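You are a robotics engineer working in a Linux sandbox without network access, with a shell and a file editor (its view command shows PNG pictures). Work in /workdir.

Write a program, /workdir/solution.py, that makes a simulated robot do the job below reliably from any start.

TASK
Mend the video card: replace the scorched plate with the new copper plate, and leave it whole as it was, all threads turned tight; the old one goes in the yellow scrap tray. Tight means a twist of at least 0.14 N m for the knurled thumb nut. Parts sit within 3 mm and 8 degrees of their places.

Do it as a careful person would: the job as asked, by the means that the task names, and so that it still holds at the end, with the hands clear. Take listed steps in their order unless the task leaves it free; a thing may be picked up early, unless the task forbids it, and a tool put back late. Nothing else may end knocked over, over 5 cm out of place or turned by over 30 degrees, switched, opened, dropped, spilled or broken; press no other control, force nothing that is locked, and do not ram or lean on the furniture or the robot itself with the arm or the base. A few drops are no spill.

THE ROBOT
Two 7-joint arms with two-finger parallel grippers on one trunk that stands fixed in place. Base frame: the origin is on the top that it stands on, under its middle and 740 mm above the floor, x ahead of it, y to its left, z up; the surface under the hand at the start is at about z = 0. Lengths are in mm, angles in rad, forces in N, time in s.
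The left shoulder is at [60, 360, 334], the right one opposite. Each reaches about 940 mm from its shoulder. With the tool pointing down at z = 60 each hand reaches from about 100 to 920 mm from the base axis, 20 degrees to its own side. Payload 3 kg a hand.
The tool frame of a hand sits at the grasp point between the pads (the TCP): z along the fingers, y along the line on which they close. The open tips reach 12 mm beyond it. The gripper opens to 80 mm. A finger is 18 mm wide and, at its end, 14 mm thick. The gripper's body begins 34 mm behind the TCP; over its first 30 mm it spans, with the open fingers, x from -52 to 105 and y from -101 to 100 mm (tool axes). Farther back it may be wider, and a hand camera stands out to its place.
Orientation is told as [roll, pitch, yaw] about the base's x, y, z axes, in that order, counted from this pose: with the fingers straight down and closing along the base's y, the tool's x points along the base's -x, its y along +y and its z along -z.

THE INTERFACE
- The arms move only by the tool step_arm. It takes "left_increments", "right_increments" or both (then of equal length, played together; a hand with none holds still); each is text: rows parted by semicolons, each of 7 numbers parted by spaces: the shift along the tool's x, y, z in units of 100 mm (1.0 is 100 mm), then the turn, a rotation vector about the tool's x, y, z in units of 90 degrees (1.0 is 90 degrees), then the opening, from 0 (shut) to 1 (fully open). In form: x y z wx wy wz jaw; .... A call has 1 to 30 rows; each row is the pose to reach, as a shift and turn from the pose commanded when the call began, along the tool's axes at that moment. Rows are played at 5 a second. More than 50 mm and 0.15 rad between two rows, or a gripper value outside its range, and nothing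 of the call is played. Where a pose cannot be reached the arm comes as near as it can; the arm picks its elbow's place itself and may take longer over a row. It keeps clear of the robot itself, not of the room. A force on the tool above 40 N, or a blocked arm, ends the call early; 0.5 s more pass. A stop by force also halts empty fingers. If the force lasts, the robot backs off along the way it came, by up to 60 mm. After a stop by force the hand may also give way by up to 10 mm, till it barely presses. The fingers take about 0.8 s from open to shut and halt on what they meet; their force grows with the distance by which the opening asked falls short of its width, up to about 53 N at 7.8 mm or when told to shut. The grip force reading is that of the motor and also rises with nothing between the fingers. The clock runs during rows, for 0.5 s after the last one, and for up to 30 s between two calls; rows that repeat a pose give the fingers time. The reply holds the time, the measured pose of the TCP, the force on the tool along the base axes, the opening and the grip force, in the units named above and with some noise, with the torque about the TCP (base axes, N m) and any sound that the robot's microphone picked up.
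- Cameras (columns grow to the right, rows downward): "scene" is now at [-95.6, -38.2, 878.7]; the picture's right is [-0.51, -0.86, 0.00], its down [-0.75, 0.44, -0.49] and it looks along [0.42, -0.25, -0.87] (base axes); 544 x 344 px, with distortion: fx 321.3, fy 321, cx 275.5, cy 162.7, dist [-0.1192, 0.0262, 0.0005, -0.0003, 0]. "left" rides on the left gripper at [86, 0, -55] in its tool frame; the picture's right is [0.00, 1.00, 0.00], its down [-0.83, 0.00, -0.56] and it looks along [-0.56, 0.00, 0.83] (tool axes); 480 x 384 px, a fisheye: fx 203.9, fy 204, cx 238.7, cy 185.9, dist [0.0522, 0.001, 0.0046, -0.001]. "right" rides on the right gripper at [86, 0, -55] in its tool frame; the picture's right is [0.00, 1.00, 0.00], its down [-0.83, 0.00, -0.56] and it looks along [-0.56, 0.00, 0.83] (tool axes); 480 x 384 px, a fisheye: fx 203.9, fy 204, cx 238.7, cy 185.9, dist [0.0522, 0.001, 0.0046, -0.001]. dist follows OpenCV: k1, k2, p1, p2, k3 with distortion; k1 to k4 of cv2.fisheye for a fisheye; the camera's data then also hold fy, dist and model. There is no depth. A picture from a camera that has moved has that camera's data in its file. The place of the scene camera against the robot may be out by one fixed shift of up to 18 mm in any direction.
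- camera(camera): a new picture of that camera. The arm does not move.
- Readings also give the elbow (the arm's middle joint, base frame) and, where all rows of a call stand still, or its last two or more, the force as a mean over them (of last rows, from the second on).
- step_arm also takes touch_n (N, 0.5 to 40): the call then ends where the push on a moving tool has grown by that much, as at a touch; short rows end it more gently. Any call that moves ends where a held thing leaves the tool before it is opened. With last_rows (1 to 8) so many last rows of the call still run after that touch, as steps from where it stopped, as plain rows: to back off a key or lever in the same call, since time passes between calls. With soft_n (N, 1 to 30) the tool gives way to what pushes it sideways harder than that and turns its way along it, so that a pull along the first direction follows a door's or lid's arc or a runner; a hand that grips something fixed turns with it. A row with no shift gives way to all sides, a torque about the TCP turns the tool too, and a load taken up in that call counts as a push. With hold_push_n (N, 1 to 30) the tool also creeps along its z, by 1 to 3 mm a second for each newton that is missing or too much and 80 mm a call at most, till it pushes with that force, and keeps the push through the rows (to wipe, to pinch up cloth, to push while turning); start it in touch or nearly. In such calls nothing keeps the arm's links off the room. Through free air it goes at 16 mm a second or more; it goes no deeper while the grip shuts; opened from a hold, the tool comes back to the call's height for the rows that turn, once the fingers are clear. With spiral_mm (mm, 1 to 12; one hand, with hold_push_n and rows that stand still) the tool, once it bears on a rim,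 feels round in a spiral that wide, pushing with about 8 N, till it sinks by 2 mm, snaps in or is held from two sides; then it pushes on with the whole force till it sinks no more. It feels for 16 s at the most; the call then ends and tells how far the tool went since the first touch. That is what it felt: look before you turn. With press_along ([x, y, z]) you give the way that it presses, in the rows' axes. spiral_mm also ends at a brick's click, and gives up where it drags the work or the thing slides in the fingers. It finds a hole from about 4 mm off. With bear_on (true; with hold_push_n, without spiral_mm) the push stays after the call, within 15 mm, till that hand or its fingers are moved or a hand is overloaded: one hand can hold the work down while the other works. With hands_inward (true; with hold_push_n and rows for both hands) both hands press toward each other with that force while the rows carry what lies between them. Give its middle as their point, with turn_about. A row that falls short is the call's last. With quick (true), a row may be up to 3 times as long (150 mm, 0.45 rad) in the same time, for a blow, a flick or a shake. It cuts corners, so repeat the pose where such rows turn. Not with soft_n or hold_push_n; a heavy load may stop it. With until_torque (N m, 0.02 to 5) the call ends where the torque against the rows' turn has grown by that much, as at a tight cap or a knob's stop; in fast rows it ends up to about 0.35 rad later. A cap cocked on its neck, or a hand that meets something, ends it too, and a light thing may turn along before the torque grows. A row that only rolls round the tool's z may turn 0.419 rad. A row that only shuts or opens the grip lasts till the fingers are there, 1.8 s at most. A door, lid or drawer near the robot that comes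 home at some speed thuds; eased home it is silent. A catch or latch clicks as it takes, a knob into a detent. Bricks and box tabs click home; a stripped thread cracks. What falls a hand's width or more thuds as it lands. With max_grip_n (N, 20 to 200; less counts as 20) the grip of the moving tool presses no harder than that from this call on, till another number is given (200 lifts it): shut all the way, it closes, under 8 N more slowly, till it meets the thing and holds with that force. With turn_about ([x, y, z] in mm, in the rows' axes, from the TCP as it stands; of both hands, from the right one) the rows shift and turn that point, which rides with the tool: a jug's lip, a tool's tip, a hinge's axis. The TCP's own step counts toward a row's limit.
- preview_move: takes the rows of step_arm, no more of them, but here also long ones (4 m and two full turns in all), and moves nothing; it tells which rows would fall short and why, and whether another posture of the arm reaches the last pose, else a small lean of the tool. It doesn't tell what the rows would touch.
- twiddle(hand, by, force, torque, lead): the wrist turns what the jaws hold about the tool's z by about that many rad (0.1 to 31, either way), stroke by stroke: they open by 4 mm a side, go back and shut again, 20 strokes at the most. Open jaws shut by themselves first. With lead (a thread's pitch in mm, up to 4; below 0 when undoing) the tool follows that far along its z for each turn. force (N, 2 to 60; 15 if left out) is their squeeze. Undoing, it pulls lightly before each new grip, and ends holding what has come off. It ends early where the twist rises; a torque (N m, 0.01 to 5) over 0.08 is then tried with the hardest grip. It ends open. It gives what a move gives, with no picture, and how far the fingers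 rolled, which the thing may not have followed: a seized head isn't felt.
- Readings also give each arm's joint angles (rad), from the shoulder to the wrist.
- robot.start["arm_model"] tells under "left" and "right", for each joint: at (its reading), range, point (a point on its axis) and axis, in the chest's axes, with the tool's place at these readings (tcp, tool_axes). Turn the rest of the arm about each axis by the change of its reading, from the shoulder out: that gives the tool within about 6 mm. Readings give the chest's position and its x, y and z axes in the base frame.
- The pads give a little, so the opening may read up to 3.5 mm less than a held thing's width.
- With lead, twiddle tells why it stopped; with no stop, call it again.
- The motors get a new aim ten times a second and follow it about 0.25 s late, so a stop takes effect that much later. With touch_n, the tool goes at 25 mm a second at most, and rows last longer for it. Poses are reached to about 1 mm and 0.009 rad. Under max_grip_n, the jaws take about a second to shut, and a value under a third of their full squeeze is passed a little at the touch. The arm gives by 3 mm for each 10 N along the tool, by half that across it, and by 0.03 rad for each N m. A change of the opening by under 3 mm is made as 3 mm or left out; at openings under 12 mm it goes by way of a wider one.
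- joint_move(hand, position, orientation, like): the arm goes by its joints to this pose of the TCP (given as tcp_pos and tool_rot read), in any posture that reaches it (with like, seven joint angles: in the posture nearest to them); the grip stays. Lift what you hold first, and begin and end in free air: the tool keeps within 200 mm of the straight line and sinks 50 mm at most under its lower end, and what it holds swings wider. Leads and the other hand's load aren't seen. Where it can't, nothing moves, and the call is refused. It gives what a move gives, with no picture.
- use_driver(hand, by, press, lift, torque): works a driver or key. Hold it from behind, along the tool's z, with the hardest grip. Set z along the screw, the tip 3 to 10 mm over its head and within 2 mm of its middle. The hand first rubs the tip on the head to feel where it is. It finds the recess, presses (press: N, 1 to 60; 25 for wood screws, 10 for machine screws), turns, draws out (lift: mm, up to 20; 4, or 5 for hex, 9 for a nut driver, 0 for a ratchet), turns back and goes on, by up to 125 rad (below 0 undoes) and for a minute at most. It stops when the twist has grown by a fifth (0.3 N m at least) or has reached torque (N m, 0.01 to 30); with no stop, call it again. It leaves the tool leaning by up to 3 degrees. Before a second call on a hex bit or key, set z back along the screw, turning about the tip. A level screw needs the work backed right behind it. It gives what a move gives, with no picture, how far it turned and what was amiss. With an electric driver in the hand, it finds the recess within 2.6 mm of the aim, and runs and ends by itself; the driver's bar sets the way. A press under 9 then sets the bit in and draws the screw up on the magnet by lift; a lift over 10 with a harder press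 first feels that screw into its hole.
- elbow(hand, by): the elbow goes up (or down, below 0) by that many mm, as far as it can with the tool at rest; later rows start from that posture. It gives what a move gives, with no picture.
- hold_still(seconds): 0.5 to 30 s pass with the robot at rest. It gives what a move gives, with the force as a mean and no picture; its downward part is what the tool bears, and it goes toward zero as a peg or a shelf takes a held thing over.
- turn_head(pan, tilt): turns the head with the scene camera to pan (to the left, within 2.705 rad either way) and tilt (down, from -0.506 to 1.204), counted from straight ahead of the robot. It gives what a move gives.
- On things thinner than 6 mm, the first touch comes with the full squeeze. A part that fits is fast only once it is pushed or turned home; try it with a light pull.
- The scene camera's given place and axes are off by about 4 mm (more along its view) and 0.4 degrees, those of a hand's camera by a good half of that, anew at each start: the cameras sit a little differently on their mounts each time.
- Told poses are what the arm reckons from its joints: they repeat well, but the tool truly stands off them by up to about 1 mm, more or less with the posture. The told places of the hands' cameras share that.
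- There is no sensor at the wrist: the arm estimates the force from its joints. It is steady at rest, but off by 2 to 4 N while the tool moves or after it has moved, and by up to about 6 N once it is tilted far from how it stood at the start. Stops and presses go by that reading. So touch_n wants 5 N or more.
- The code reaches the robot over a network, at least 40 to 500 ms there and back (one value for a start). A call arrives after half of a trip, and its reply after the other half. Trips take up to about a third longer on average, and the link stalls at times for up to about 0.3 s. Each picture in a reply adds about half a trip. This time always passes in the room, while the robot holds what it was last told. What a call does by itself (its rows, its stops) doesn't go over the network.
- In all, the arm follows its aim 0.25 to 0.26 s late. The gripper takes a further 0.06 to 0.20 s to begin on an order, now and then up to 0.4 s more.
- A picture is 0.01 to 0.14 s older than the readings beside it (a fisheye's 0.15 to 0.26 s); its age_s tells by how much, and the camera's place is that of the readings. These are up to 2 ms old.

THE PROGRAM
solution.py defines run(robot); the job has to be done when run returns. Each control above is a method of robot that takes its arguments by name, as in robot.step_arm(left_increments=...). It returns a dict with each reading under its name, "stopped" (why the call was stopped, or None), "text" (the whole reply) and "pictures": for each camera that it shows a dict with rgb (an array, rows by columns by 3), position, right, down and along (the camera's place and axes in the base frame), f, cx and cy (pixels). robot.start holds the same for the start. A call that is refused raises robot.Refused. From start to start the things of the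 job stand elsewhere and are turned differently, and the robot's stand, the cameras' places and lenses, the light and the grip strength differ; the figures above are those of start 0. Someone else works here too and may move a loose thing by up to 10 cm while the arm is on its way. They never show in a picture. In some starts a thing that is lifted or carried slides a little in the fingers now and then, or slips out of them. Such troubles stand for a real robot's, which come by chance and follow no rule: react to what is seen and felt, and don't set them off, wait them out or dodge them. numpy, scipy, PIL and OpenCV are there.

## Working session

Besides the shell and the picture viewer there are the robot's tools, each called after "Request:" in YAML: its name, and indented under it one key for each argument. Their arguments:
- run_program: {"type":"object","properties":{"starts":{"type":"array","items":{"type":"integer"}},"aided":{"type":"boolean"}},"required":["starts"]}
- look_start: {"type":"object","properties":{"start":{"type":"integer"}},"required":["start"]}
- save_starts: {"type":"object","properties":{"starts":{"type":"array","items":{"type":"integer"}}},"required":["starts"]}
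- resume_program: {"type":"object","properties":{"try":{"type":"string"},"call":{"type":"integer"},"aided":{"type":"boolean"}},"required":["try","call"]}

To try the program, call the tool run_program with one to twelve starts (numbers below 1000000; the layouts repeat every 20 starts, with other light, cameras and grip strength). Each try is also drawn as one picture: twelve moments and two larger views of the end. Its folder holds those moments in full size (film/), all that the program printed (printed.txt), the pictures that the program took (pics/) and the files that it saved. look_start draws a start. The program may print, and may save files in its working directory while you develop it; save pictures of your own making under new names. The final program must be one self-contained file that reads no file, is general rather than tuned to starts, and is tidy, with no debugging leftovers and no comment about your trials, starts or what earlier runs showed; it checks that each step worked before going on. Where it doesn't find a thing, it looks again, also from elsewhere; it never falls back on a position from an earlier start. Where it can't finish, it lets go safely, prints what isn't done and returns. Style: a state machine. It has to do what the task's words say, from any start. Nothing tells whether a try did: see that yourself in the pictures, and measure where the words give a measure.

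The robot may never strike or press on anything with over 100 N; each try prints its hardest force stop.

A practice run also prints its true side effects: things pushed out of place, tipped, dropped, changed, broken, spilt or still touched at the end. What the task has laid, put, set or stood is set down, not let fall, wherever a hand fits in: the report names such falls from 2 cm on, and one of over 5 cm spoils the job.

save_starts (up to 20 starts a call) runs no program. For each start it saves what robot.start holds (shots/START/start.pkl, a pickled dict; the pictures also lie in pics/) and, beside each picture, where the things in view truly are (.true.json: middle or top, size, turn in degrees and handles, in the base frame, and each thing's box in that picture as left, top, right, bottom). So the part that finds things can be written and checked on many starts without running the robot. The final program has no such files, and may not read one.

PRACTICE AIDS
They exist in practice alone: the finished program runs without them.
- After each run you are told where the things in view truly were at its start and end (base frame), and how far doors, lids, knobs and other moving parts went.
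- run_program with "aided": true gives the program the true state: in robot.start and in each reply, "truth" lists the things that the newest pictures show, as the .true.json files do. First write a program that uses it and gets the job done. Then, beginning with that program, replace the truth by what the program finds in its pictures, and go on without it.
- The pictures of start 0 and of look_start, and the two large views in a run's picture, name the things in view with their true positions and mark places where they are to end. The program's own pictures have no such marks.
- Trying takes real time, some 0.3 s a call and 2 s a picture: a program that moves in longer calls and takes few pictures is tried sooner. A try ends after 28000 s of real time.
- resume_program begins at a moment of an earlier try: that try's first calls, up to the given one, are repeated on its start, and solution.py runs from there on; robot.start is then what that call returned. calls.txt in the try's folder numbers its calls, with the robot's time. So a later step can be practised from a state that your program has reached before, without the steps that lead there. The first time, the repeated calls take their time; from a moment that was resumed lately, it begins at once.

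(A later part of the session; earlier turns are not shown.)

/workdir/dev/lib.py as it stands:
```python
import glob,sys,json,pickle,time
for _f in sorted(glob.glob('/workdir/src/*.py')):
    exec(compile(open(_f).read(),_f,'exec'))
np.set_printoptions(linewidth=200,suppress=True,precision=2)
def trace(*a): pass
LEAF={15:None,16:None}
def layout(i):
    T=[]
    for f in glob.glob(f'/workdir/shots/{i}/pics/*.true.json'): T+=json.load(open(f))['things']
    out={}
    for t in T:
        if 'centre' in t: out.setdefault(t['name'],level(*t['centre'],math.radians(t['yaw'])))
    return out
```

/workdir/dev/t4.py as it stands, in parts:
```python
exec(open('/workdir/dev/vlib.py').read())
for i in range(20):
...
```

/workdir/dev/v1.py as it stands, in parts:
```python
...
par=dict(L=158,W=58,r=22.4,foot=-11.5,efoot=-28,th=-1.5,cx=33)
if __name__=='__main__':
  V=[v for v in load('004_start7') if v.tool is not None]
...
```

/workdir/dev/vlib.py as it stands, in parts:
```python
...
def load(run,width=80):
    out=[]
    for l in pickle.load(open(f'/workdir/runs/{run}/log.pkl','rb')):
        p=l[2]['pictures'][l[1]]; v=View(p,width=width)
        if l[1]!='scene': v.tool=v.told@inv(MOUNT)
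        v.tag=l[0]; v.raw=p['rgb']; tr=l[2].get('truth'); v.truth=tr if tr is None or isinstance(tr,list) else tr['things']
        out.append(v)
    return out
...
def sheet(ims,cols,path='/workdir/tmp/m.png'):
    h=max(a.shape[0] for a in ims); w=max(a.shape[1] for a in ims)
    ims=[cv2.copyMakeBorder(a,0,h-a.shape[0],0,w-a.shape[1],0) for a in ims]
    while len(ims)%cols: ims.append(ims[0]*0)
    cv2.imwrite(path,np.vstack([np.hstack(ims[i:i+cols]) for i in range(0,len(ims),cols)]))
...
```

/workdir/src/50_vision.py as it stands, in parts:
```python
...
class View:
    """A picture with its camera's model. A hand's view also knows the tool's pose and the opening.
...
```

```bash
cd /workdir && wc -l src/* dev/tail.py
```

```text
  102 src/10_geometry.py
  124 src/20_kinematics.py
  176 src/30_planner.py
  155 src/40_arm.py
  223 src/50_vision.py
  160 src/55_things.py
  217 src/60_handling.py
  321 src/70_job.py
   73 dev/tail.py
 1551 total
```

Request:
run_program:
  starts: [0,4,5,11,13,15,16,17,18,19]
  aided: true

```text
start 0: the program ran to its end; ended at 96 s after 58 calls; force stops 0; side effects: none; picture: runs/013_start0/film.png
truly, at the start (base frame, mm): copper plate middle [193.0, -496.0, 16.0], turned -67.0 degrees; wide heat sink middle [245.0, -280.0, 30.0], turned -90.0 degrees; card fan middle [245.0, -247.0, 42.0], turned -90.0 degrees; card fan middle [245.0, -313.0, 42.0], turned -90.0 degrees; fan shroud middle [245.0, -280.0, 37.0], turned -90.0 degrees; knurled thumb nut middle [245.0, -194.0, 64.0], turned -90.0 degrees; knurled thumb nut middle [245.0, -366.0, 64.0], turned -90.0 degrees; yellow scrap tray top [366.0, -568.0, 4.0], turned 90.0 degrees; video card leaflet middle [575.0, -270.0, 133.0], turned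 -100.0 degrees; yellow scrap tray middle [366.0, -568.0, 12.0], turned -90.0 degrees; plate holder middle [209.0, -532.0, 7.0], turned -67.0 degrees; white keycap middle [339.0, 192.0, 6.0], turned -83.0 degrees; red keycap middle [285.0, 189.0, 6.0], turned -94.0 degrees; yellow keycap middle [341.0, 241.0, 6.0], turned -84.0 degrees
truly, at the end (base frame, mm): copper plate middle [193.0, -496.0, 16.0], turned -67.0 degrees; wide heat sink middle [245.0, -280.0, 30.0], turned -90.0 degrees; card fan middle [245.0, -247.0, 42.0], turned -90.0 degrees; card fan middle [245.0, -313.0, 42.0], turned -90.0 degrees; fan shroud middle [245.0, -280.0, 37.0], turned -90.0 degrees; knurled thumb nut middle [245.0, -194.0, 64.0], turned -90.0 degrees; knurled thumb nut middle [245.0, -366.0, 64.0], turned -90.0 degrees; yellow scrap tray top [366.0, -568.0, 4.0], turned 90.0 degrees; plate holder middle [209.0, -532.0, 7.0], turned -67.0 degrees; video card leaflet middle [575.0, -270.0, 133.0], turned -100.0 degrees; yellow scrap tray middle [366.0, -568.0, 12.0], turned -90.0 degrees
The card is mended.
end t96 calls 58

start 4: the program ran to its end; ended at 177 s after 120 calls; force stops 0; side effects: none; picture: runs/013_start4/film.png
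truly, at the start (base frame, mm): copper plate middle [104.0, 174.0, 16.0], turned -163.0 degrees; wide heat sink middle [258.0, 194.0, 30.0], turned -135.0 degrees; card fan middle [281.0, 218.0, 42.0], turned -135.0 degrees; card fan middle [235.0, 171.0, 42.0], turned -135.0 degrees; fan shroud middle [258.0, 194.0, 37.0], turned -135.0 degrees; knurled thumb nut middle [319.0, 255.0, 64.0], turned -135.0 degrees; knurled thumb nut middle [197.0, 134.0, 64.0], turned -135.0 degrees; yellow scrap tray top [140.0, -95.0, 4.0], turned 45.0 degrees; video card leaflet middle [454.0, 43.0, 133.0], turned -154.0 degrees; green keycap middle [584.0, 533.0, 6.0], turned -49.0 degrees; red keycap middle [618.0, 498.0, 6.0], turned -139.0 degrees; purple keycap middle [621.0, 574.0, 6.0], turned -135.0 degrees; white keycap middle [659.0, 462.0, 6.0], turned -128.0 degrees; orange keycap middle [657.0, 534.0, 6.0], turned -49.0 degrees; black keycap middle [659.0, 606.0, 6.0], turned -140.0 degrees; yellow keycap middle [694.0, 494.0, 6.0], turned -129.0 degrees
truly, at the end (base frame, mm): copper plate middle [104.0, 174.0, 16.0], turned -163.0 degrees; wide heat sink middle [258.0, 194.0, 30.0], turned -135.0 degrees; card fan middle [281.0, 218.0, 42.0], turned -135.0 degrees; card fan middle [235.0, 171.0, 42.0], turned -135.0 degrees; fan shroud middle [258.0, 194.0, 37.0], turned -135.0 degrees; knurled thumb nut middle [319.0, 255.0, 64.0], turned -135.0 degrees; knurled thumb nut middle [197.0, 134.0, 64.0], turned -135.0 degrees; yellow scrap tray top [140.0, -95.0, 4.0], turned 45.0 degrees; video card leaflet middle [454.0, 43.0, 133.0], turned -154.0 degrees; plate holder middle [66.0, 163.0, 7.0], turned -163.0 degrees; yellow scrap tray middle [140.0, -95.0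, 12.0], turned -135.0 degrees
find the card, the tray and the copper plate: the card is not to be seen
Not done: find the card, the tray and the copper plate
end t177 calls 120

start 5: the program ran to its end; ended at 83 s after 63 calls; force stops 0; side effects: none; picture: runs/013_start5/film.png
truly, at the start (base frame, mm): copper plate middle [92.0, -108.0, 16.0], turned -87.0 degrees; wide heat sink middle [195.0, 70.0, 30.0], turned -90.0 degrees; card fan middle [195.0, 103.0, 42.0], turned -90.0 degrees; card fan middle [195.0, 37.0, 42.0], turned -90.0 degrees; fan shroud middle [195.0, 70.0, 37.0], turned -90.0 degrees; knurled thumb nut middle [195.0, 156.0, 64.0], turned -90.0 degrees; knurled thumb nut middle [195.0, -16.0, 64.0], turned -90.0 degrees; yellow scrap tray top [316.0, -218.0, 4.0], turned 90.0 degrees; video card leaflet middle [548.0, 99.0, 133.0], turned -81.0 degrees; yellow scrap tray middle [316.0, -218.0, 12.0], turned -90.0 degrees
truly, at the end (base frame, mm): copper plate middle [92.0, -108.0, 16.0], turned -87.0 degrees; wide heat sink middle [195.0, 70.0, 30.0], turned -90.0 degrees; card fan middle [195.0, 103.0, 42.0], turned -90.0 degrees; card fan middle [195.0, 37.0, 42.0], turned -90.0 degrees; fan shroud middle [195.0, 70.0, 37.0], turned -90.0 degrees; knurled thumb nut middle [195.0, 156.0, 64.0], turned -90.0 degrees; knurled thumb nut middle [195.0, -16.0, 64.0], turned -90.0 degrees; yellow scrap tray top [316.0, -218.0, 4.0], turned 90.0 degrees; plate holder middle [95.0, -147.0, 7.0], turned -87.0 degrees; yellow scrap tray middle [316.0, -218.0, 12.0], turned -90.0 degrees
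The card is mended.
end t82 calls 63

start 11: the program ran to its end; ended at 157 s after 133 calls; force stops 0; side effects: none; picture: runs/013_start11/film.png
truly, at the start (base frame, mm): copper plate middle [142.0, -541.0, 16.0], turned -72.0 degrees; wide heat sink middle [245.0, -380.0, 30.0], turned -90.0 degrees; card fan middle [245.0, -347.0, 42.0], turned -90.0 degrees; card fan middle [245.0, -413.0, 42.0], turned -90.0 degrees; fan shroud middle [245.0, -380.0, 37.0], turned -90.0 degrees; knurled thumb nut middle [245.0, -294.0, 64.0], turned -90.0 degrees; knurled thumb nut middle [245.0, -466.0, 64.0], turned -90.0 degrees; yellow scrap tray top [366.0, -668.0, 4.0], turned 90.0 degrees; video card leaflet middle [530.0, -334.0, 133.0], turned -79.0 degrees; yellow scrap tray middle [366.0, -668.0, 12.0], turned -90.0 degrees; white keycap middle [339.0, 92.0, 6.0], turned -83.0 degrees; plate holder middle [154.0, -578.0, 7.0], turned -72.0 degrees; yellow keycap middle [341.0, 141.0, 6.0], turned -84.0 degrees; red keycap middle [285.0, 89.0, 6.0], turned -94.0 degrees
truly, at the end (base frame, mm): copper plate middle [142.0, -541.0, 16.0], turned -72.0 degrees; wide heat sink middle [245.0, -380.0, 30.0], turned -90.0 degrees; card fan middle [245.0, -347.0, 42.0], turned -90.0 degrees; card fan middle [245.0, -413.0, 42.0], turned -90.0 degrees; fan shroud middle [245.0, -380.0, 37.0], turned -90.0 degrees; knurled thumb nut middle [245.0, -294.0, 64.0], turned -90.0 degrees; knurled thumb nut middle [245.0, -466.0, 64.0], turned -90.0 degrees; yellow scrap tray top [366.0, -668.0, 4.0], turned 90.0 degrees; video card leaflet middle [530.0, -334.0, 133.0], turned -79.0 degrees; plate holder middle [154.0, -578.0, 7.0],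 turned -72.0 degrees
find the card, the tray and the copper plate: the card is not to be seen
Not done: find the card, the tray and the copper plate
end t156 calls 133

start 13: the program ran to its end; ended at 90 s after 65 calls; force stops 2, the hardest at 139 N; side effects: none; picture: runs/013_start13/film.png
truly, at the start (base frame, mm): copper plate middle [145.0, -585.0, 16.0], turned -118.0 degrees; wide heat sink middle [245.0, -380.0, 30.0], turned -90.0 degrees; card fan middle [245.0, -347.0, 42.0], turned -90.0 degrees; card fan middle [245.0, -413.0, 42.0], turned -90.0 degrees; fan shroud middle [245.0, -380.0, 37.0], turned -90.0 degrees; knurled thumb nut middle [245.0, -294.0, 64.0], turned -90.0 degrees; knurled thumb nut middle [245.0, -466.0, 64.0], turned -90.0 degrees; yellow scrap tray top [366.0, -668.0, 4.0], turned 90.0 degrees; video card leaflet middle [442.0, -350.0, 133.0], turned -76.0 degrees; white keycap middle [339.0, 92.0, 6.0], turned -83.0 degrees; yellow keycap middle [341.0, 141.0, 6.0], turned -84.0 degrees; yellow scrap tray middle [366.0, -668.0, 12.0], turned -90.0 degrees; red keycap middle [285.0, 89.0, 6.0], turned -94.0 degrees; keypad leaflet middle [559.0, 320.0, 133.0], turned -90.0 degrees; teal keycap middle [339.0, 194.0, 6.0], turned -77.0 degrees
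truly, at the end (base frame, mm): copper plate middle [145.0, -585.0, 16.0], turned -118.0 degrees; wide heat sink middle [245.0, -380.0, 30.0], turned -90.0 degrees; card fan middle [245.0, -347.0, 42.0], turned -90.0 degrees; card fan middle [245.0, -413.0, 42.0], turned -90.0 degrees; fan shroud middle [245.0, -380.0, 37.0], turned -90.0 degrees; knurled thumb nut middle [245.0, -294.0, 64.0], turned -90.0 degrees; knurled thumb nut middle [245.0, -466.0, 64.0], turned -90.0 degrees; yellow scrap tray top [363.0, -676.0, 4.0], turned 87.0 degrees; video card leaflet middle [494.0, -376.0, 133.0], turned -87.0 degrees; plate holder middle [127.0, -620.0, 7.0], turned -118.0 degrees; yellow scrap tray middle [363.0, -676.0, 12.0], turned -93.0 degrees
The card is mended.
end t90 calls 65

start 15: the program ran to its end; ended at 219 s after 163 calls; force stops 0; side effects: none; picture: runs/013_start15/film.png
truly, at the start (base frame, mm): copper plate middle [219.0, -79.0, 16.0], turned 60.0 degrees; wide heat sink middle [25.0, -124.0, 30.0], turned 45.0 degrees; card fan middle [1.0, -147.0, 42.0], turned 45.0 degrees; card fan middle [48.0, -100.0, 42.0], turned 45.0 degrees; fan shroud middle [25.0, -124.0, 37.0], turned 45.0 degrees; knurled thumb nut middle [-36.0, -185.0, 64.0], turned 45.0 degrees; knurled thumb nut middle [86.0, -63.0, 64.0], turned 45.0 degrees; yellow scrap tray top [143.0, 165.0, 4.0], turned -135.0 degrees
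truly, at the end (base frame, mm): copper plate middle [219.0, -79.0, 16.0], turned 60.0 degrees; wide heat sink middle [25.0, -124.0, 30.0], turned 45.0 degrees; card fan middle [1.0, -147.0, 42.0], turned 45.0 degrees; card fan middle [48.0, -100.0, 42.0], turned 45.0 degrees; fan shroud middle [25.0, -124.0, 37.0], turned 45.0 degrees; knurled thumb nut middle [-36.0, -185.0, 64.0], turned 45.0 degrees; knurled thumb nut middle [86.0, -63.0, 64.0], turned 45.0 degrees; yellow scrap tray top [143.0, 165.0, 4.0], turned -135.0 degrees; video card leaflet middle [-168.0, 68.0, 133.0], turned 43.0 degrees; yellow scrap tray middle [143.0, 165.0, 12.0], turned 45.0 degrees
find the card, the tray and the copper plate: the card is not to be seen
Not done: find the card, the tray and the copper plate
end t218 calls 163

start 16: the program ran to its end; ended at 220 s after 168 calls; force stops 0; side effects: none; picture: runs/013_start16/film.png
truly, at the start (base frame, mm): copper plate middle [278.0, 55.0, 16.0], turned 20.0 degrees; wide heat sink middle [95.0, -124.0, 30.0], turned 45.0 degrees; card fan middle [72.0, -147.0, 42.0], turned 45.0 degrees; card fan middle [119.0, -100.0, 42.0], turned 45.0 degrees; fan shroud middle [95.0, -124.0, 37.0], turned 45.0 degrees; knurled thumb nut middle [35.0, -185.0, 64.0], turned 45.0 degrees; knurled thumb nut middle [156.0, -63.0, 64.0], turned 45.0 degrees; yellow scrap tray top [214.0, 166.0, 4.0], turned -135.0 degrees; plate holder middle [314.0, 68.0, 7.0], turned 20.0 degrees
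truly, at the end (base frame, mm): copper plate middle [278.0, 55.0, 16.0], turned 20.0 degrees; wide heat sink middle [95.0, -124.0, 30.0], turned 45.0 degrees; card fan middle [119.0, -100.0, 42.0], turned 45.0 degrees; fan shroud middle [95.0, -124.0, 37.0], turned 45.0 degrees; knurled thumb nut middle [156.0, -63.0, 64.0], turned 45.0 degrees; yellow scrap tray top [214.0, 166.0, 4.0], turned -135.0 degrees; air blower middle [-754.0, 375.0, 38.0], turned -135.0 degrees; cleaner bottle middle [-704.0, 428.0, 36.0], turned -135.0 degrees; swab tube middle [-796.0, 435.0, 36.0], turned -135.0 degrees; keyboard brush middle [-753.0, 477.0, 38.0], turned -135.0 degrees; screen care kit leaflet middle [-397.0, 383.0, 133.0], turned -135.0 degrees
find the card, the tray and the copper plate: the card is not to be seen
Not done: find the card, the tray and the copper plate
end t220 calls 168

start 17: the program ran to its end; ended at 25 s after 20 calls; force stops 0; side effects: none; picture: runs/013_start17/film.png
truly, at the start (base frame, mm): copper plate middle [117.0, -570.0, 16.0], turned -70.0 degrees; wide heat sink middle [245.0, -380.0, 30.0], turned -90.0 degrees; card fan middle [245.0, -347.0, 42.0], turned -90.0 degrees; card fan middle [245.0, -413.0, 42.0], turned -90.0 degrees; fan shroud middle [245.0, -380.0, 37.0], turned -90.0 degrees; knurled thumb nut middle [245.0, -294.0, 64.0], turned -90.0 degrees; knurled thumb nut middle [245.0, -466.0, 64.0], turned -90.0 degrees; yellow scrap tray top [366.0, -668.0, 4.0], turned 90.0 degrees; video card leaflet middle [476.0, -349.0, 133.0], turned -101.0 degrees; yellow scrap tray middle [366.0, -668.0, 12.0], turned -90.0 degrees; keypad leaflet middle [559.0, 320.0, 133.0], turned -90.0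 degrees; white keycap middle [339.0, 92.0, 6.0], turned -83.0 degrees; yellow keycap middle [341.0, 140.0, 6.0], turned -84.0 degrees; plate holder middle [130.0, -607.0, 7.0], turned -70.0 degrees; teal keycap middle [339.0, 194.0, 6.0], turned -77.0 degrees; red keycap middle [285.0, 89.0, 6.0], turned -94.0 degrees
truly, at the end (base frame, mm): copper plate middle [117.0, -570.0, 16.0], turned -70.0 degrees; wide heat sink middle [245.0, -380.0, 30.0], turned -90.0 degrees; card fan middle [245.0, -347.0, 42.0], turned -90.0 degrees; card fan middle [245.0, -413.0, 42.0], turned -90.0 degrees; fan shroud middle [245.0, -380.0, 37.0], turned -90.0 degrees; knurled thumb nut middle [245.0, -294.0, 64.0], turned -90.0 degrees; knurled thumb nut middle [245.0, -466.0, 64.0], turned -90.0 degrees; yellow scrap tray top [366.0, -668.0, 4.0], turned 90.0 degrees; video card leaflet middle [476.0, -349.0, 133.0], turned -101.0 degrees
find the card, the tray and the copper plate: the leaflet is not to be seen
Not done: find the card, the tray and the copper plate
end t25 calls 20

start 18: the program ran to its end; ended at 114 s after 67 calls; force stops 1, the hardest at 53 N; side effects: none; picture: runs/013_start18/film.png
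truly, at the start (base frame, mm): copper plate middle [179.0, -531.0, 16.0], turned -99.0 degrees; wide heat sink middle [245.0, -330.0, 30.0], turned -90.0 degrees; card fan middle [245.0, -297.0, 42.0], turned -90.0 degrees; card fan middle [245.0, -363.0, 42.0], turned -90.0 degrees; fan shroud middle [245.0, -330.0, 37.0], turned -90.0 degrees; knurled thumb nut middle [245.0, -244.0, 64.0], turned -90.0 degrees; knurled thumb nut middle [245.0, -416.0, 64.0], turned -90.0 degrees; yellow scrap tray top [366.0, -618.0, 4.0], turned 90.0 degrees; video card leaflet middle [457.0, -316.0, 133.0], turned -77.0 degrees; yellow scrap tray middle [366.0, -618.0, 12.0], turned -90.0 degrees
truly, at the end (base frame, mm): copper plate middle [179.0, -531.0, 16.0], turned -99.0 degrees; wide heat sink middle [245.0, -330.0, 30.0], turned -90.0 degrees; card fan middle [245.0, -297.0, 42.0], turned -90.0 degrees; card fan middle [245.0, -363.0, 42.0], turned -90.0 degrees; fan shroud middle [245.0, -330.0, 37.0], turned -90.0 degrees; knurled thumb nut middle [245.0, -244.0, 64.0], turned -90.0 degrees; knurled thumb nut middle [245.0, -416.0, 64.0], turned -90.0 degrees; yellow scrap tray top [366.0, -618.0, 4.0], turned 90.0 degrees; video card leaflet middle [484.0, -300.0, 133.0], turned -77.0 degrees; plate holder middle [173.0, -570.0, 7.0], turned -99.0 degrees; yellow scrap tray middle [366.0, -618.0, 12.0], turned -90.0 degrees; green keycap middle [235.0, 140.0, 6.0], turned -4.0 degrees; red keycap middle [285.0, 139.0, 6.0], turned -94.0 degrees
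The card is mended.
end t114 calls 67

start 19: the program ran to its end; ended at 98 s after 76 calls; force stops 0; side effects: none; picture: runs/013_start19/film.png
truly, at the start (base frame, mm): copper plate middle [113.0, -136.0, 16.0], turned -91.0 degrees; wide heat sink middle [195.0, -30.0, 30.0], turned -90.0 degrees; card fan middle [195.0, 3.0, 42.0], turned -90.0 degrees; card fan middle [195.0, -63.0, 42.0], turned -90.0 degrees; fan shroud middle [195.0, -30.0, 37.0], turned -90.0 degrees; knurled thumb nut middle [195.0, 56.0, 64.0], turned -90.0 degrees; knurled thumb nut middle [195.0, -116.0, 64.0], turned -90.0 degrees; yellow scrap tray top [316.0, -318.0, 4.0], turned 90.0 degrees; video card leaflet middle [551.0, -3.0, 133.0], turned -96.0 degrees; screen care kit leaflet middle [901.0, -40.0, 133.0], turned 90.0 degrees; yellow scrap tray middle [316.0, -318.0, 12.0], turned -90.0 degrees
truly, at the end (base frame, mm): copper plate middle [113.0, -136.0, 16.0], turned -91.0 degrees; wide heat sink middle [195.0, -30.0, 30.0], turned -90.0 degrees; card fan middle [195.0, 3.0, 42.0], turned -90.0 degrees; card fan middle [195.0, -63.0, 42.0], turned -90.0 degrees; fan shroud middle [195.0, -30.0, 37.0], turned -90.0 degrees; knurled thumb nut middle [195.0, 56.0, 64.0], turned -90.0 degrees; knurled thumb nut middle [195.0, -116.0, 64.0], turned -90.0 degrees; yellow scrap tray top [316.0, -318.0, 4.0], turned 90.0 degrees; plate holder middle [112.0, -175.0, 7.0], turned -91.0 degrees; video card leaflet middle [551.0, -3.0, 133.0], turned -96.0 degrees; yellow scrap tray middle [316.0, -318.0, 12.0], turned -90.0 degrees
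The card is mended.
end t98 calls 76
```

```bash
cd /workdir && grep -v "  fit\|plans" runs/013_start13/trace.txt | cut -c1-260 | head -75; grep -h "leaflet\|ease\|calibrated" runs/013_*/trace.txt | cut -c1-200
```

```text
== SURVEY 0 right t0
   #1 t1 l rows1  [546.7, -37.1, 345.6] [0.0, 0.0, 0.002] F [-0.4, 0.2, -0.5] Mz -0.01 w 80.2  
   #2 picture 0 
   #3 t4 l joint_move  [213.9, -36.5, 446.4] [-0.3, 0.281, -2.049] F [0.4, -1.9, 1.2] Mz 0.1 w 80.2 [1.187, -0.15, 0.014, 1.901, 0.0, 1.799, -0.805] 
   #4 t6 r joint_move  [265.8, -346.3, 324.9] [-0.002, 0.004, 0.002] F [0.3, 0.0, 1.1] Mz 0.0 w 80.2 [-0.66, -1.452, 0.559, 2.937, 0.553, 1.627, -0.553] 
   #6 t7 r rows3  [265.8, -346.4, 324.9] [0.0, 0.005, 0.002] F [0.4, 0.0, 1.0] Mz -0.01 w 80.2  
   #7 picture 1 
   #8 t9 r joint_move  [245.1, -388.6, 407.6] [0.024, 0.186, 1.056] F [-0.8, -0.2, 0.3] Mz -0.12 w 80.2 [-0.244, -1.204, 0.159, 2.737, -0.021, 1.688, -1.25] 
   #9 t11 r joint_move  [265.6, -346.4, 324.9] [0.0, 0.002, 1.571] F [-0.5, -1.4, -0.6] Mz 0.04 w 80.2 [-0.581, -1.414, 0.511, 2.946, 0.501, 1.583, -2.056] 
   #11 t12 r rows3  [265.6, -346.3, 324.8] [0.002, 0.002, 1.569] F [-0.8, -1.6, -0.6] Mz 0.06 w 80.2  
   #12 picture 2 
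   #13 t14 r joint_move  [233.6, -336.0, 366.9] [0.153, 0.009, 2.188] F [0.0, -0.7, -0.1] Mz -0.03 w 80.2 [-0.04, -1.257, 0.176, 2.845, 0.073, 1.67, -2.18] 
   #14 t15 r joint_move  [252.7, -364.6, 388.7] [0.33, -0.031, 2.719] F [-0.3, 0.1, 0.2] Mz 0.01 w 80.2 [0.449, -1.103, -0.133, 2.735, -0.325, 1.768, -2.34] 
   #15 t17 r joint_move  [265.7, -345.7, 324.4] [-0.004, 0.002, -3.142] F [-1.1, -0.8, 1.1] Mz 0.11 w 80.2 [0.759, -1.44, -0.539, 2.944, -0.534, 1.606, -2.482] 
   #17 t18 r rows3  [265.6, -346.0, 324.7] [-0.003, 0.002, 3.14] F [-1.0, -0.7, 0.9] Mz 0.11 w 80.2  
   #18 picture 3 
   #19 t21 r joint_move  [261.0, -331.7, 512.0] [-0.124, -0.473, 1.099] F [-0.3, -0.2, -1.0] Mz 0.12 w 80.2 [0.248, -1.4, -0.195, 2.651, 0.098, 1.494, -0.883] 
   #20 t24 r joint_move  [265.8, -346.0, 325.1] [-0.004, 0.0, -1.569] F [-1.2, -0.2, 0.3] Mz 0.12 w 80.2 [-0.572, -1.403, 0.504, 2.946, 0.496, 1.58, 1.093] 
   #22 t25 r rows3  [265.8, -346.0, 325.2] [-0.003, 0.0, -1.567] F [-1.2, -0.2, 0.3] Mz 0.12 w 80.2  
   #23 picture 4 
  leaflet [ 550.92 -420.19    0.      0.      0.    -71.66]
  ease right -3.1 0.2s
  ease left -31.3 0.1s
   #24 t28 l joint_move  [214.3, -36.7, 446.4] [-0.3, 0.281, -2.046] F [1.1, 0.7, -0.7] Mz 0.15 w 80.2 [1.187, -0.148, 0.014, 1.899, 0.0, 1.799, -0.805] 
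   #25 t29 r joint_move  [270.2, -369.6, 430.7] [-0.112, 0.241, -1.65] F [-1.1, -0.6, 0.9] Mz -0.05 w 80.2 [-0.817, -1.124, 0.314, 2.595, 0.428, 1.871, 1.009] 
   #26 t32 r joint_move  [523.9, -452.0, 289.8] [0.789, 0.103, -1.309] F [-0.2, -0.1, 0.0] Mz 0.29 w 80.2 [-1.031, -0.44, 0.777, 2.651, 1.56, 0.682, -0.106] 
   #27 t33 r joint_move  [507.4, -481.6, 232.1] [0.754, 0.019, -1.45] F [-0.7, -1.5, 0.1] Mz 0.45 w 80.2 [-1.122, -0.298, 0.915, 2.665, 1.819, 0.438, -0.351] stops so far: 1, the hardest at 52 N | stopped (right hand): the force on the tool passed its limit at
   #28 t35 r joint_move  [260.3, -693.4, 212.0] [0.353, -0.401, -2.136] F [0.8, 0.3, -0.4] Mz 0.08 w 80.2 [-1.648, -0.14, 0.92, 2.574, 2.393, -0.311, -1.107] stops so far: 1, the hardest at 52 N
   #29 t36 r joint_move  [309.0, -506.5, 134.0] [0.105, -0.165, -1.77] F [-0.9, -1.4, 0.2] Mz 0.14 w 80.2 [-1.377, 0.047, 1.108, 2.665, 2.592, -0.387, -1.15] stops so far: 2, the hardest at 139 N | stopped (right hand): the force on the tool passed its limit a
   #30 t37 r joint_move  [419.8, -435.4, 135.4] [0.313, 0.007, -1.655] F [-0.3, -1.0, -0.6] Mz 0.11 w 80.2 [-1.295, 0.194, 1.248, 2.55, 2.433, -0.274, -0.908] stops so far: 2, the hardest at 139 N
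   #31 t38 r joint_move  [296.2, -398.7, 116.7] [0.002, -0.005, -1.567] F [-0.3, -0.8, 0.1] Mz -0.07 w 80.2 [-1.388, 0.182, 1.374, 2.712, 2.69, -0.429, -1.175] stops so far: 2, the hardest at 139 N
   #33 t40 r rows3  [296.2, -398.8, 116.9] [0.0, -0.004, -1.569] F [-0.1, -0.8, -0.4] Mz -0.07 w 80.2  stops so far: 2, the hardest at 139 N
   #34 picture 5 
   #35 t42 r joint_move  [468.1, -511.0, 206.4] [0.536, -0.094, -1.808] F [-0.7, -1.1, -0.6] Mz 0.19 w 80.2 [-1.857, 0.34, 1.812, 2.641, 1.599, -0.469, -0.08] stops so far: 2, the hardest at 139 N
   #36 t44 r joint_move  [596.1, -503.6, 444.0] [1.168, 0.176, -1.794] F [1.3, -0.2, -0.2] Mz 0.55 w 80.2 [-2.379, 0.419, 2.307, 2.571, 0.576, -0.421, 0.986] stops so far: 2, the hardest at 139 N
   #37 t47 r joint_move  [362.0, -416.3, 187.4] [0.002, 0.002, -1.27] F [-1.0, 0.6, -0.4] Mz 0.01 w 80.2 [-2.452, 0.826, 2.079, 2.923, -0.911, 0.946, 1.724] stops so far: 2, the hardest at 139 N
   #39 t48 r rows3  [362.1, -416.2, 186.9] [0.002, 0.002, -1.272] F [-1.0, 0.1, -0.6] Mz 0.05 w 80.2  stops so far: 2, the hardest at 139 N
   #40 picture 6 
   #41 t51 r joint_move  [527.5, -393.8, 384.5] [0.975, 0.116, -0.916] F [0.2, 0.6, -0.4] Mz 0.2 w 80.2 [-2.37, 0.815, 2.203, 2.698, 0.344, 0.339, 0.476] stops so far: 2, the hardest at 139 N
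   #42 t53 r joint_move  [539.4, -484.1, 447.8] [1.155, -0.232, -1.333] F [0.8, -0.3, 0.4] Mz 0.68 w 80.2 [-2.251, 0.831, 2.33, 2.48, 1.628, -0.321, -0.805] stops so far: 2, the hardest at 139 N
   #43 t56 r joint_move  [290.7, -378.9, 117.3] [0.0, 0.002, 0.002] F [0.3, -1.6, 0.5] Mz 0.01 w 80.2 [-1.47, 0.297, 1.6, 2.775, 2.449, -0.475, -2.375] stops so far: 2, the hardest at 139 N
   #45 t57 r rows3  [290.9, -378.8, 117.3] [0.002, 0.002, 0.0] F [0.5, -1.2, -0.2] Mz 0.0 w 80.2  stops so far: 2, the hardest at 139 N
   #46 picture 7 
   #47 t62 r joint_move  [373.6, -182.9, 229.5] [-0.442, 0.674, -2.494] F [-0.8, -1.3, -0.1] Mz 0.07 w 80.2 [-1.463, 0.892, 1.869, 2.608, 2.538, -0.377, 0.024] stops so far: 2, the hardest at 139 N
   #48 t65 r joint_move  [296.4, -409.2, 116.9] [-0.002, 0.0, 1.571] F [-0.7, -0.5, 0.2] Mz -0.08 w 80.2 [-1.396, 0.173, 1.321, 2.702, 2.73, -0.428, 1.871] stops so far: 2, the hardest at 139 N
   #50 t66 r rows3  [296.3, -409.0, 116.9] [-0.002, -0.002, 1.574] F [-0.7, -0.8, 0.2] Mz -0.08 w 80.2  stops so far: 2, the hardest at 139 N
   #51 picture 8 
   #52 t73 r joint_move  [441.9, -495.7, 181.6] [0.548, -0.059, -1.417] F [0.4, -0.2, -1.4] Mz 0.14 w 80.2 [-1.185, -0.312, 0.986, 2.791, 1.681, 0.37, -0.33] stops so far: 2, the hardest at 139 N
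   #53 t76 r joint_move  [323.9, -446.9, 234.7] [0.091, -0.15, 1.632] F [-0.8, -1.9, -0.5] Mz -0.08 w 80.2 [-1.016, -0.805, 0.689, 2.887, 0.597, 1.185, -2.475] stops so far: 2, the hardest at 139 N
   #54 t78 r joint_move  [356.6, -397.5, 187.0] [0.002, 0.0, 1.875] F [-1.0, -1.1, 0.2] Mz -0.06 w 80.2 [-0.874, -0.756, 0.935, 2.962, 0.805, 0.871, -2.56] stops so far: 2, the hardest at 139 N
   #56 t79 r rows3  [356.8, -397.3, 186.7] [0.0, -0.002, 1.875] F [-1.0, -0.9, 0.1] Mz -0.06 w 80.2  stops so far: 2, the hardest at 139 N
   #57 picture 9 
   #58 t81 r joint_move  [390.6, -486.9, 235.0] [0.239, 0.435, 1.913] F [0.0, 0.6, -0.4] Mz -0.11 w 80.2 [-0.946, -0.614, 0.829, 2.843, -0.08, 0.728, -2.014] stops so far: 2, the hardest at 139 N
   #59 t83 r joint_move  [448.7, -552.2, 290.8] [0.332, 0.852, 2.109] F [1.4, 0.0, 0.6] Mz 0.01 w 80.2 [-1.061, -0.515, 0.798, 2.721, -0.885, 0.609, -1.524] stops so far: 2, the hardest at 139 N
   #60 t85 r joint_move  [428.7, -497.3, 169.0] [0.366, 0.592, 2.772] F [1.4, 0.7, 0.8] Mz 0.15 w 80.2 [-1.449, -0.356, 1.075, 2.773, -1.794, 0.091, -1.199] stops so far: 2, the hardest at 139 N
   #61 t87 r joint_move  [250.8, -429.0, 116.6] [-0.003, 0.004, -3.142] F [-1.1, -0.5, 0.3] Mz 0.03 w 80.2 [-1.778, -0.147, 1.281, 2.82, -2.751, -0.389, -0.866] stops so far: 2, the hardest at 139 N
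   #63 t88 r rows3  [250.9, -429.2, 116.8] [-0.002, 0.002, 3.142] F [-1.1, -0.4, 0.2] Mz 0.04 w 80.2  stops so far: 2, the hardest at 139 N
   #64 picture 10 
  calibrated [ 245.9  -379.49   52.      0.     -0.    -90.07] [ 0.98 -0.1  -3.05 -5.6  -2.36 -0.24]
   #65 t90 r rows4  [250.5, -429.1, 169.9] [-0.004, 0.003, 3.142] F [-0.5, -0.3, -0.5] Mz -0.11 w 80.2  stops so far: 2, the hardest at 139 N
PRINT The card is mended.
  leaflet [ 590.96 -275.05   -0.     -0.      0.   -101.61]
  ease right -3.4 0.2s
  ease left -16.7 0.1s
  calibrated [ 245.93 -280.83   52.      0.     -0.    -90.  ] [-0.2   1.02 -2.4  -9.26 -0.15 -1.46]
  leaflet [ 550.92 -420.19    0.      0.      0.    -71.66]
  ease right -3.1 0.2s
  ease left -31.3 0.1s
  calibrated [ 245.9  -379.49   52.      0.     -0.    -90.07] [ 0.98 -0.1  -3.05 -5.6  -2.36 -0.24]
  leaflet None
PRINT find the card, the tray and the copper plate: the leaflet is not to be seen
  leaflet [ 461.86 -319.16    0.      0.      0.    -76.91]
  ease right -4.3 0.2s
  ease left -19.2 0.1s
  calibrated [ 245.93 -328.88   52.      0.     -0.    -90.1 ] [-0.26  1.55 -5.08 -5.92  2.79  6.36]
  leaflet [560.67   4.04   0.     0.     0.   -95.75]
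  ease right -0.4 0.3s
  ease left -0.6 0.3s
  calibrated [195.11 -28.65  52.    -0.    -0.   -90.15] [-0.4  -0.93 -2.86 -3.62  3.78  4.11]
  leaflet [560.71 100.26  -0.    -0.     0.   -80.56]
  ease right -1.3 0.3s
  ease left -1.0 0.3s
  calibrated [194.44  69.85  52.    -0.    -0.   -90.12] [ 0.64 -1.88  3.4  -1.47 -2.24  4.88]
```

```bash
cd /workdir && for s in 4 11 15 16; do grep "  fit" runs/013_start$s/trace.txt | head -4; done; cat > dev/rl.py <<'E'
exec(open('/workdir/dev/vlib.py').read())
def views(run):
    out=[]
    for l in pickle.load(open(f'/workdir/runs/{run}/log.pkl','rb')):
        v=View(l['pic'],np.zeros(6) if l['shift'] is None else l['shift'],l['tool'],l['width'] or 80); v.raw=l['pic']['rgb']; v.truth=l['truth']; v.state=l['state']; v.n=l['n']; out.append(v)
    return out
def tagged(v,i,sc=1):
    im=cv2.resize(v.raw[:,:,::-1],None,fx=sc,fy=sc,interpolation=cv2.INTER_CUBIC); cv2.putText(im,'%d %s'%(i,v.state),(5,20),0,0.6,(0,255,255),1); return im
if __name__=='__main__' and len(sys.argv)>2 and sys.argv[0].endswith('rl.py'):
    V=views(sys.argv[1]); idx=eval(sys.argv[2]); sc=float(sys.argv[3]) if len(sys.argv)>3 else 1
    sheet([tagged(V[i],i,sc) for i in idx],int(sys.argv[4]) if len(sys.argv)>4 else 4)
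E
python3 - <<'E'
exec(open('/workdir/dev/rl.py').read())
ims=[]
for s in (13,11,15,17):
    V=views(f'013_start{s}'); ims+=[tagged(V[i],i) for i in range(1,5)]
sheet(ims,4)
E
```

```text
  fit COOLER 4 [258.1  192.83  52.    -0.    -0.    44.94] q0.52 moved [-2.   -2.29  0.   -0.   -0.    0.25]
  fit COOLER 4 [178.3  115.63  52.     0.    -0.    43.52] q0.09 moved [ 3.17 -0.42  0.    0.   -0.   -1.17]
  fit COOLER 4 [337.62 272.95  52.    -0.     0.    45.5 ] q0.09 moved [-3.04  8.07  0.   -0.    0.    8.26]
  fit COOLER 4 [344.02  41.38  52.     0.     0.    -3.61] q0.03 moved [  3.3   -5.12   0.     0.     0.   -11.06]
  fit COOLER 4 [ 249.92 -382.93   52.      0.      0.     89.93] q0.46 moved [-5.42 -1.99  0.    0.   -0.    0.55]
  fit COOLER 4 [ 240.25 -509.79   52.      0.     -0.     88.49] q0.09 moved [-16.33   2.73   0.    -0.    -0.    -0.89]
  fit COOLER 4 [ 255.84 -248.67   52.      0.      0.     84.83] q0.05 moved [12.9  -7.71  0.    0.    0.   -4.55]
  fit COOLER 4 [ 246.83 -378.8    52.      0.     -0.     92.38] q0.30 moved [-1.42  2.32 -0.    0.   -0.    3.  ]
  fit COOLER 4 [  23.46 -124.15   52.      0.     -0.     45.27] q0.45 moved [-0.72  0.72  0.    0.   -0.    0.58]
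  fit COOLER 4 [ -55.35 -206.82   52.      0.     -0.     47.72] q0.08 moved [ 1.89  4.63  0.   -0.   -0.   -4.42]
  fit COOLER 4 [111.56 -29.89  52.    -0.     0.    48.7 ] q0.05 moved [12.01  5.15  0.    0.    0.    4.01]
  fit COOLER 4 [  23.68 -123.33   52.      0.     -0.     43.91] q0.41 moved [ 2.19 -1.86 -0.    0.   -0.   -0.78]
  fit COOLER 4 [  95.05 -125.14   52.      0.      0.     44.94] q0.39 moved [-2.79 -0.73  0.    0.    0.    0.25]
  fit COOLER 4 [  19.56 -200.74   52.      0.     -0.     44.84] q0.05 moved [ 6.58 -0.76  0.    0.   -0.    0.15]
  fit COOLER 4 [198.44 -42.55  52.    -0.     0.    32.24] q0.04 moved [16.49 -2.98  0.    0.    0.   -5.  ]
  fit COOLER 4 [  94.46 -124.9    52.      0.     -0.     45.01] q0.45 moved [ 1.   -0.89  0.    0.   -0.    0.32]
```

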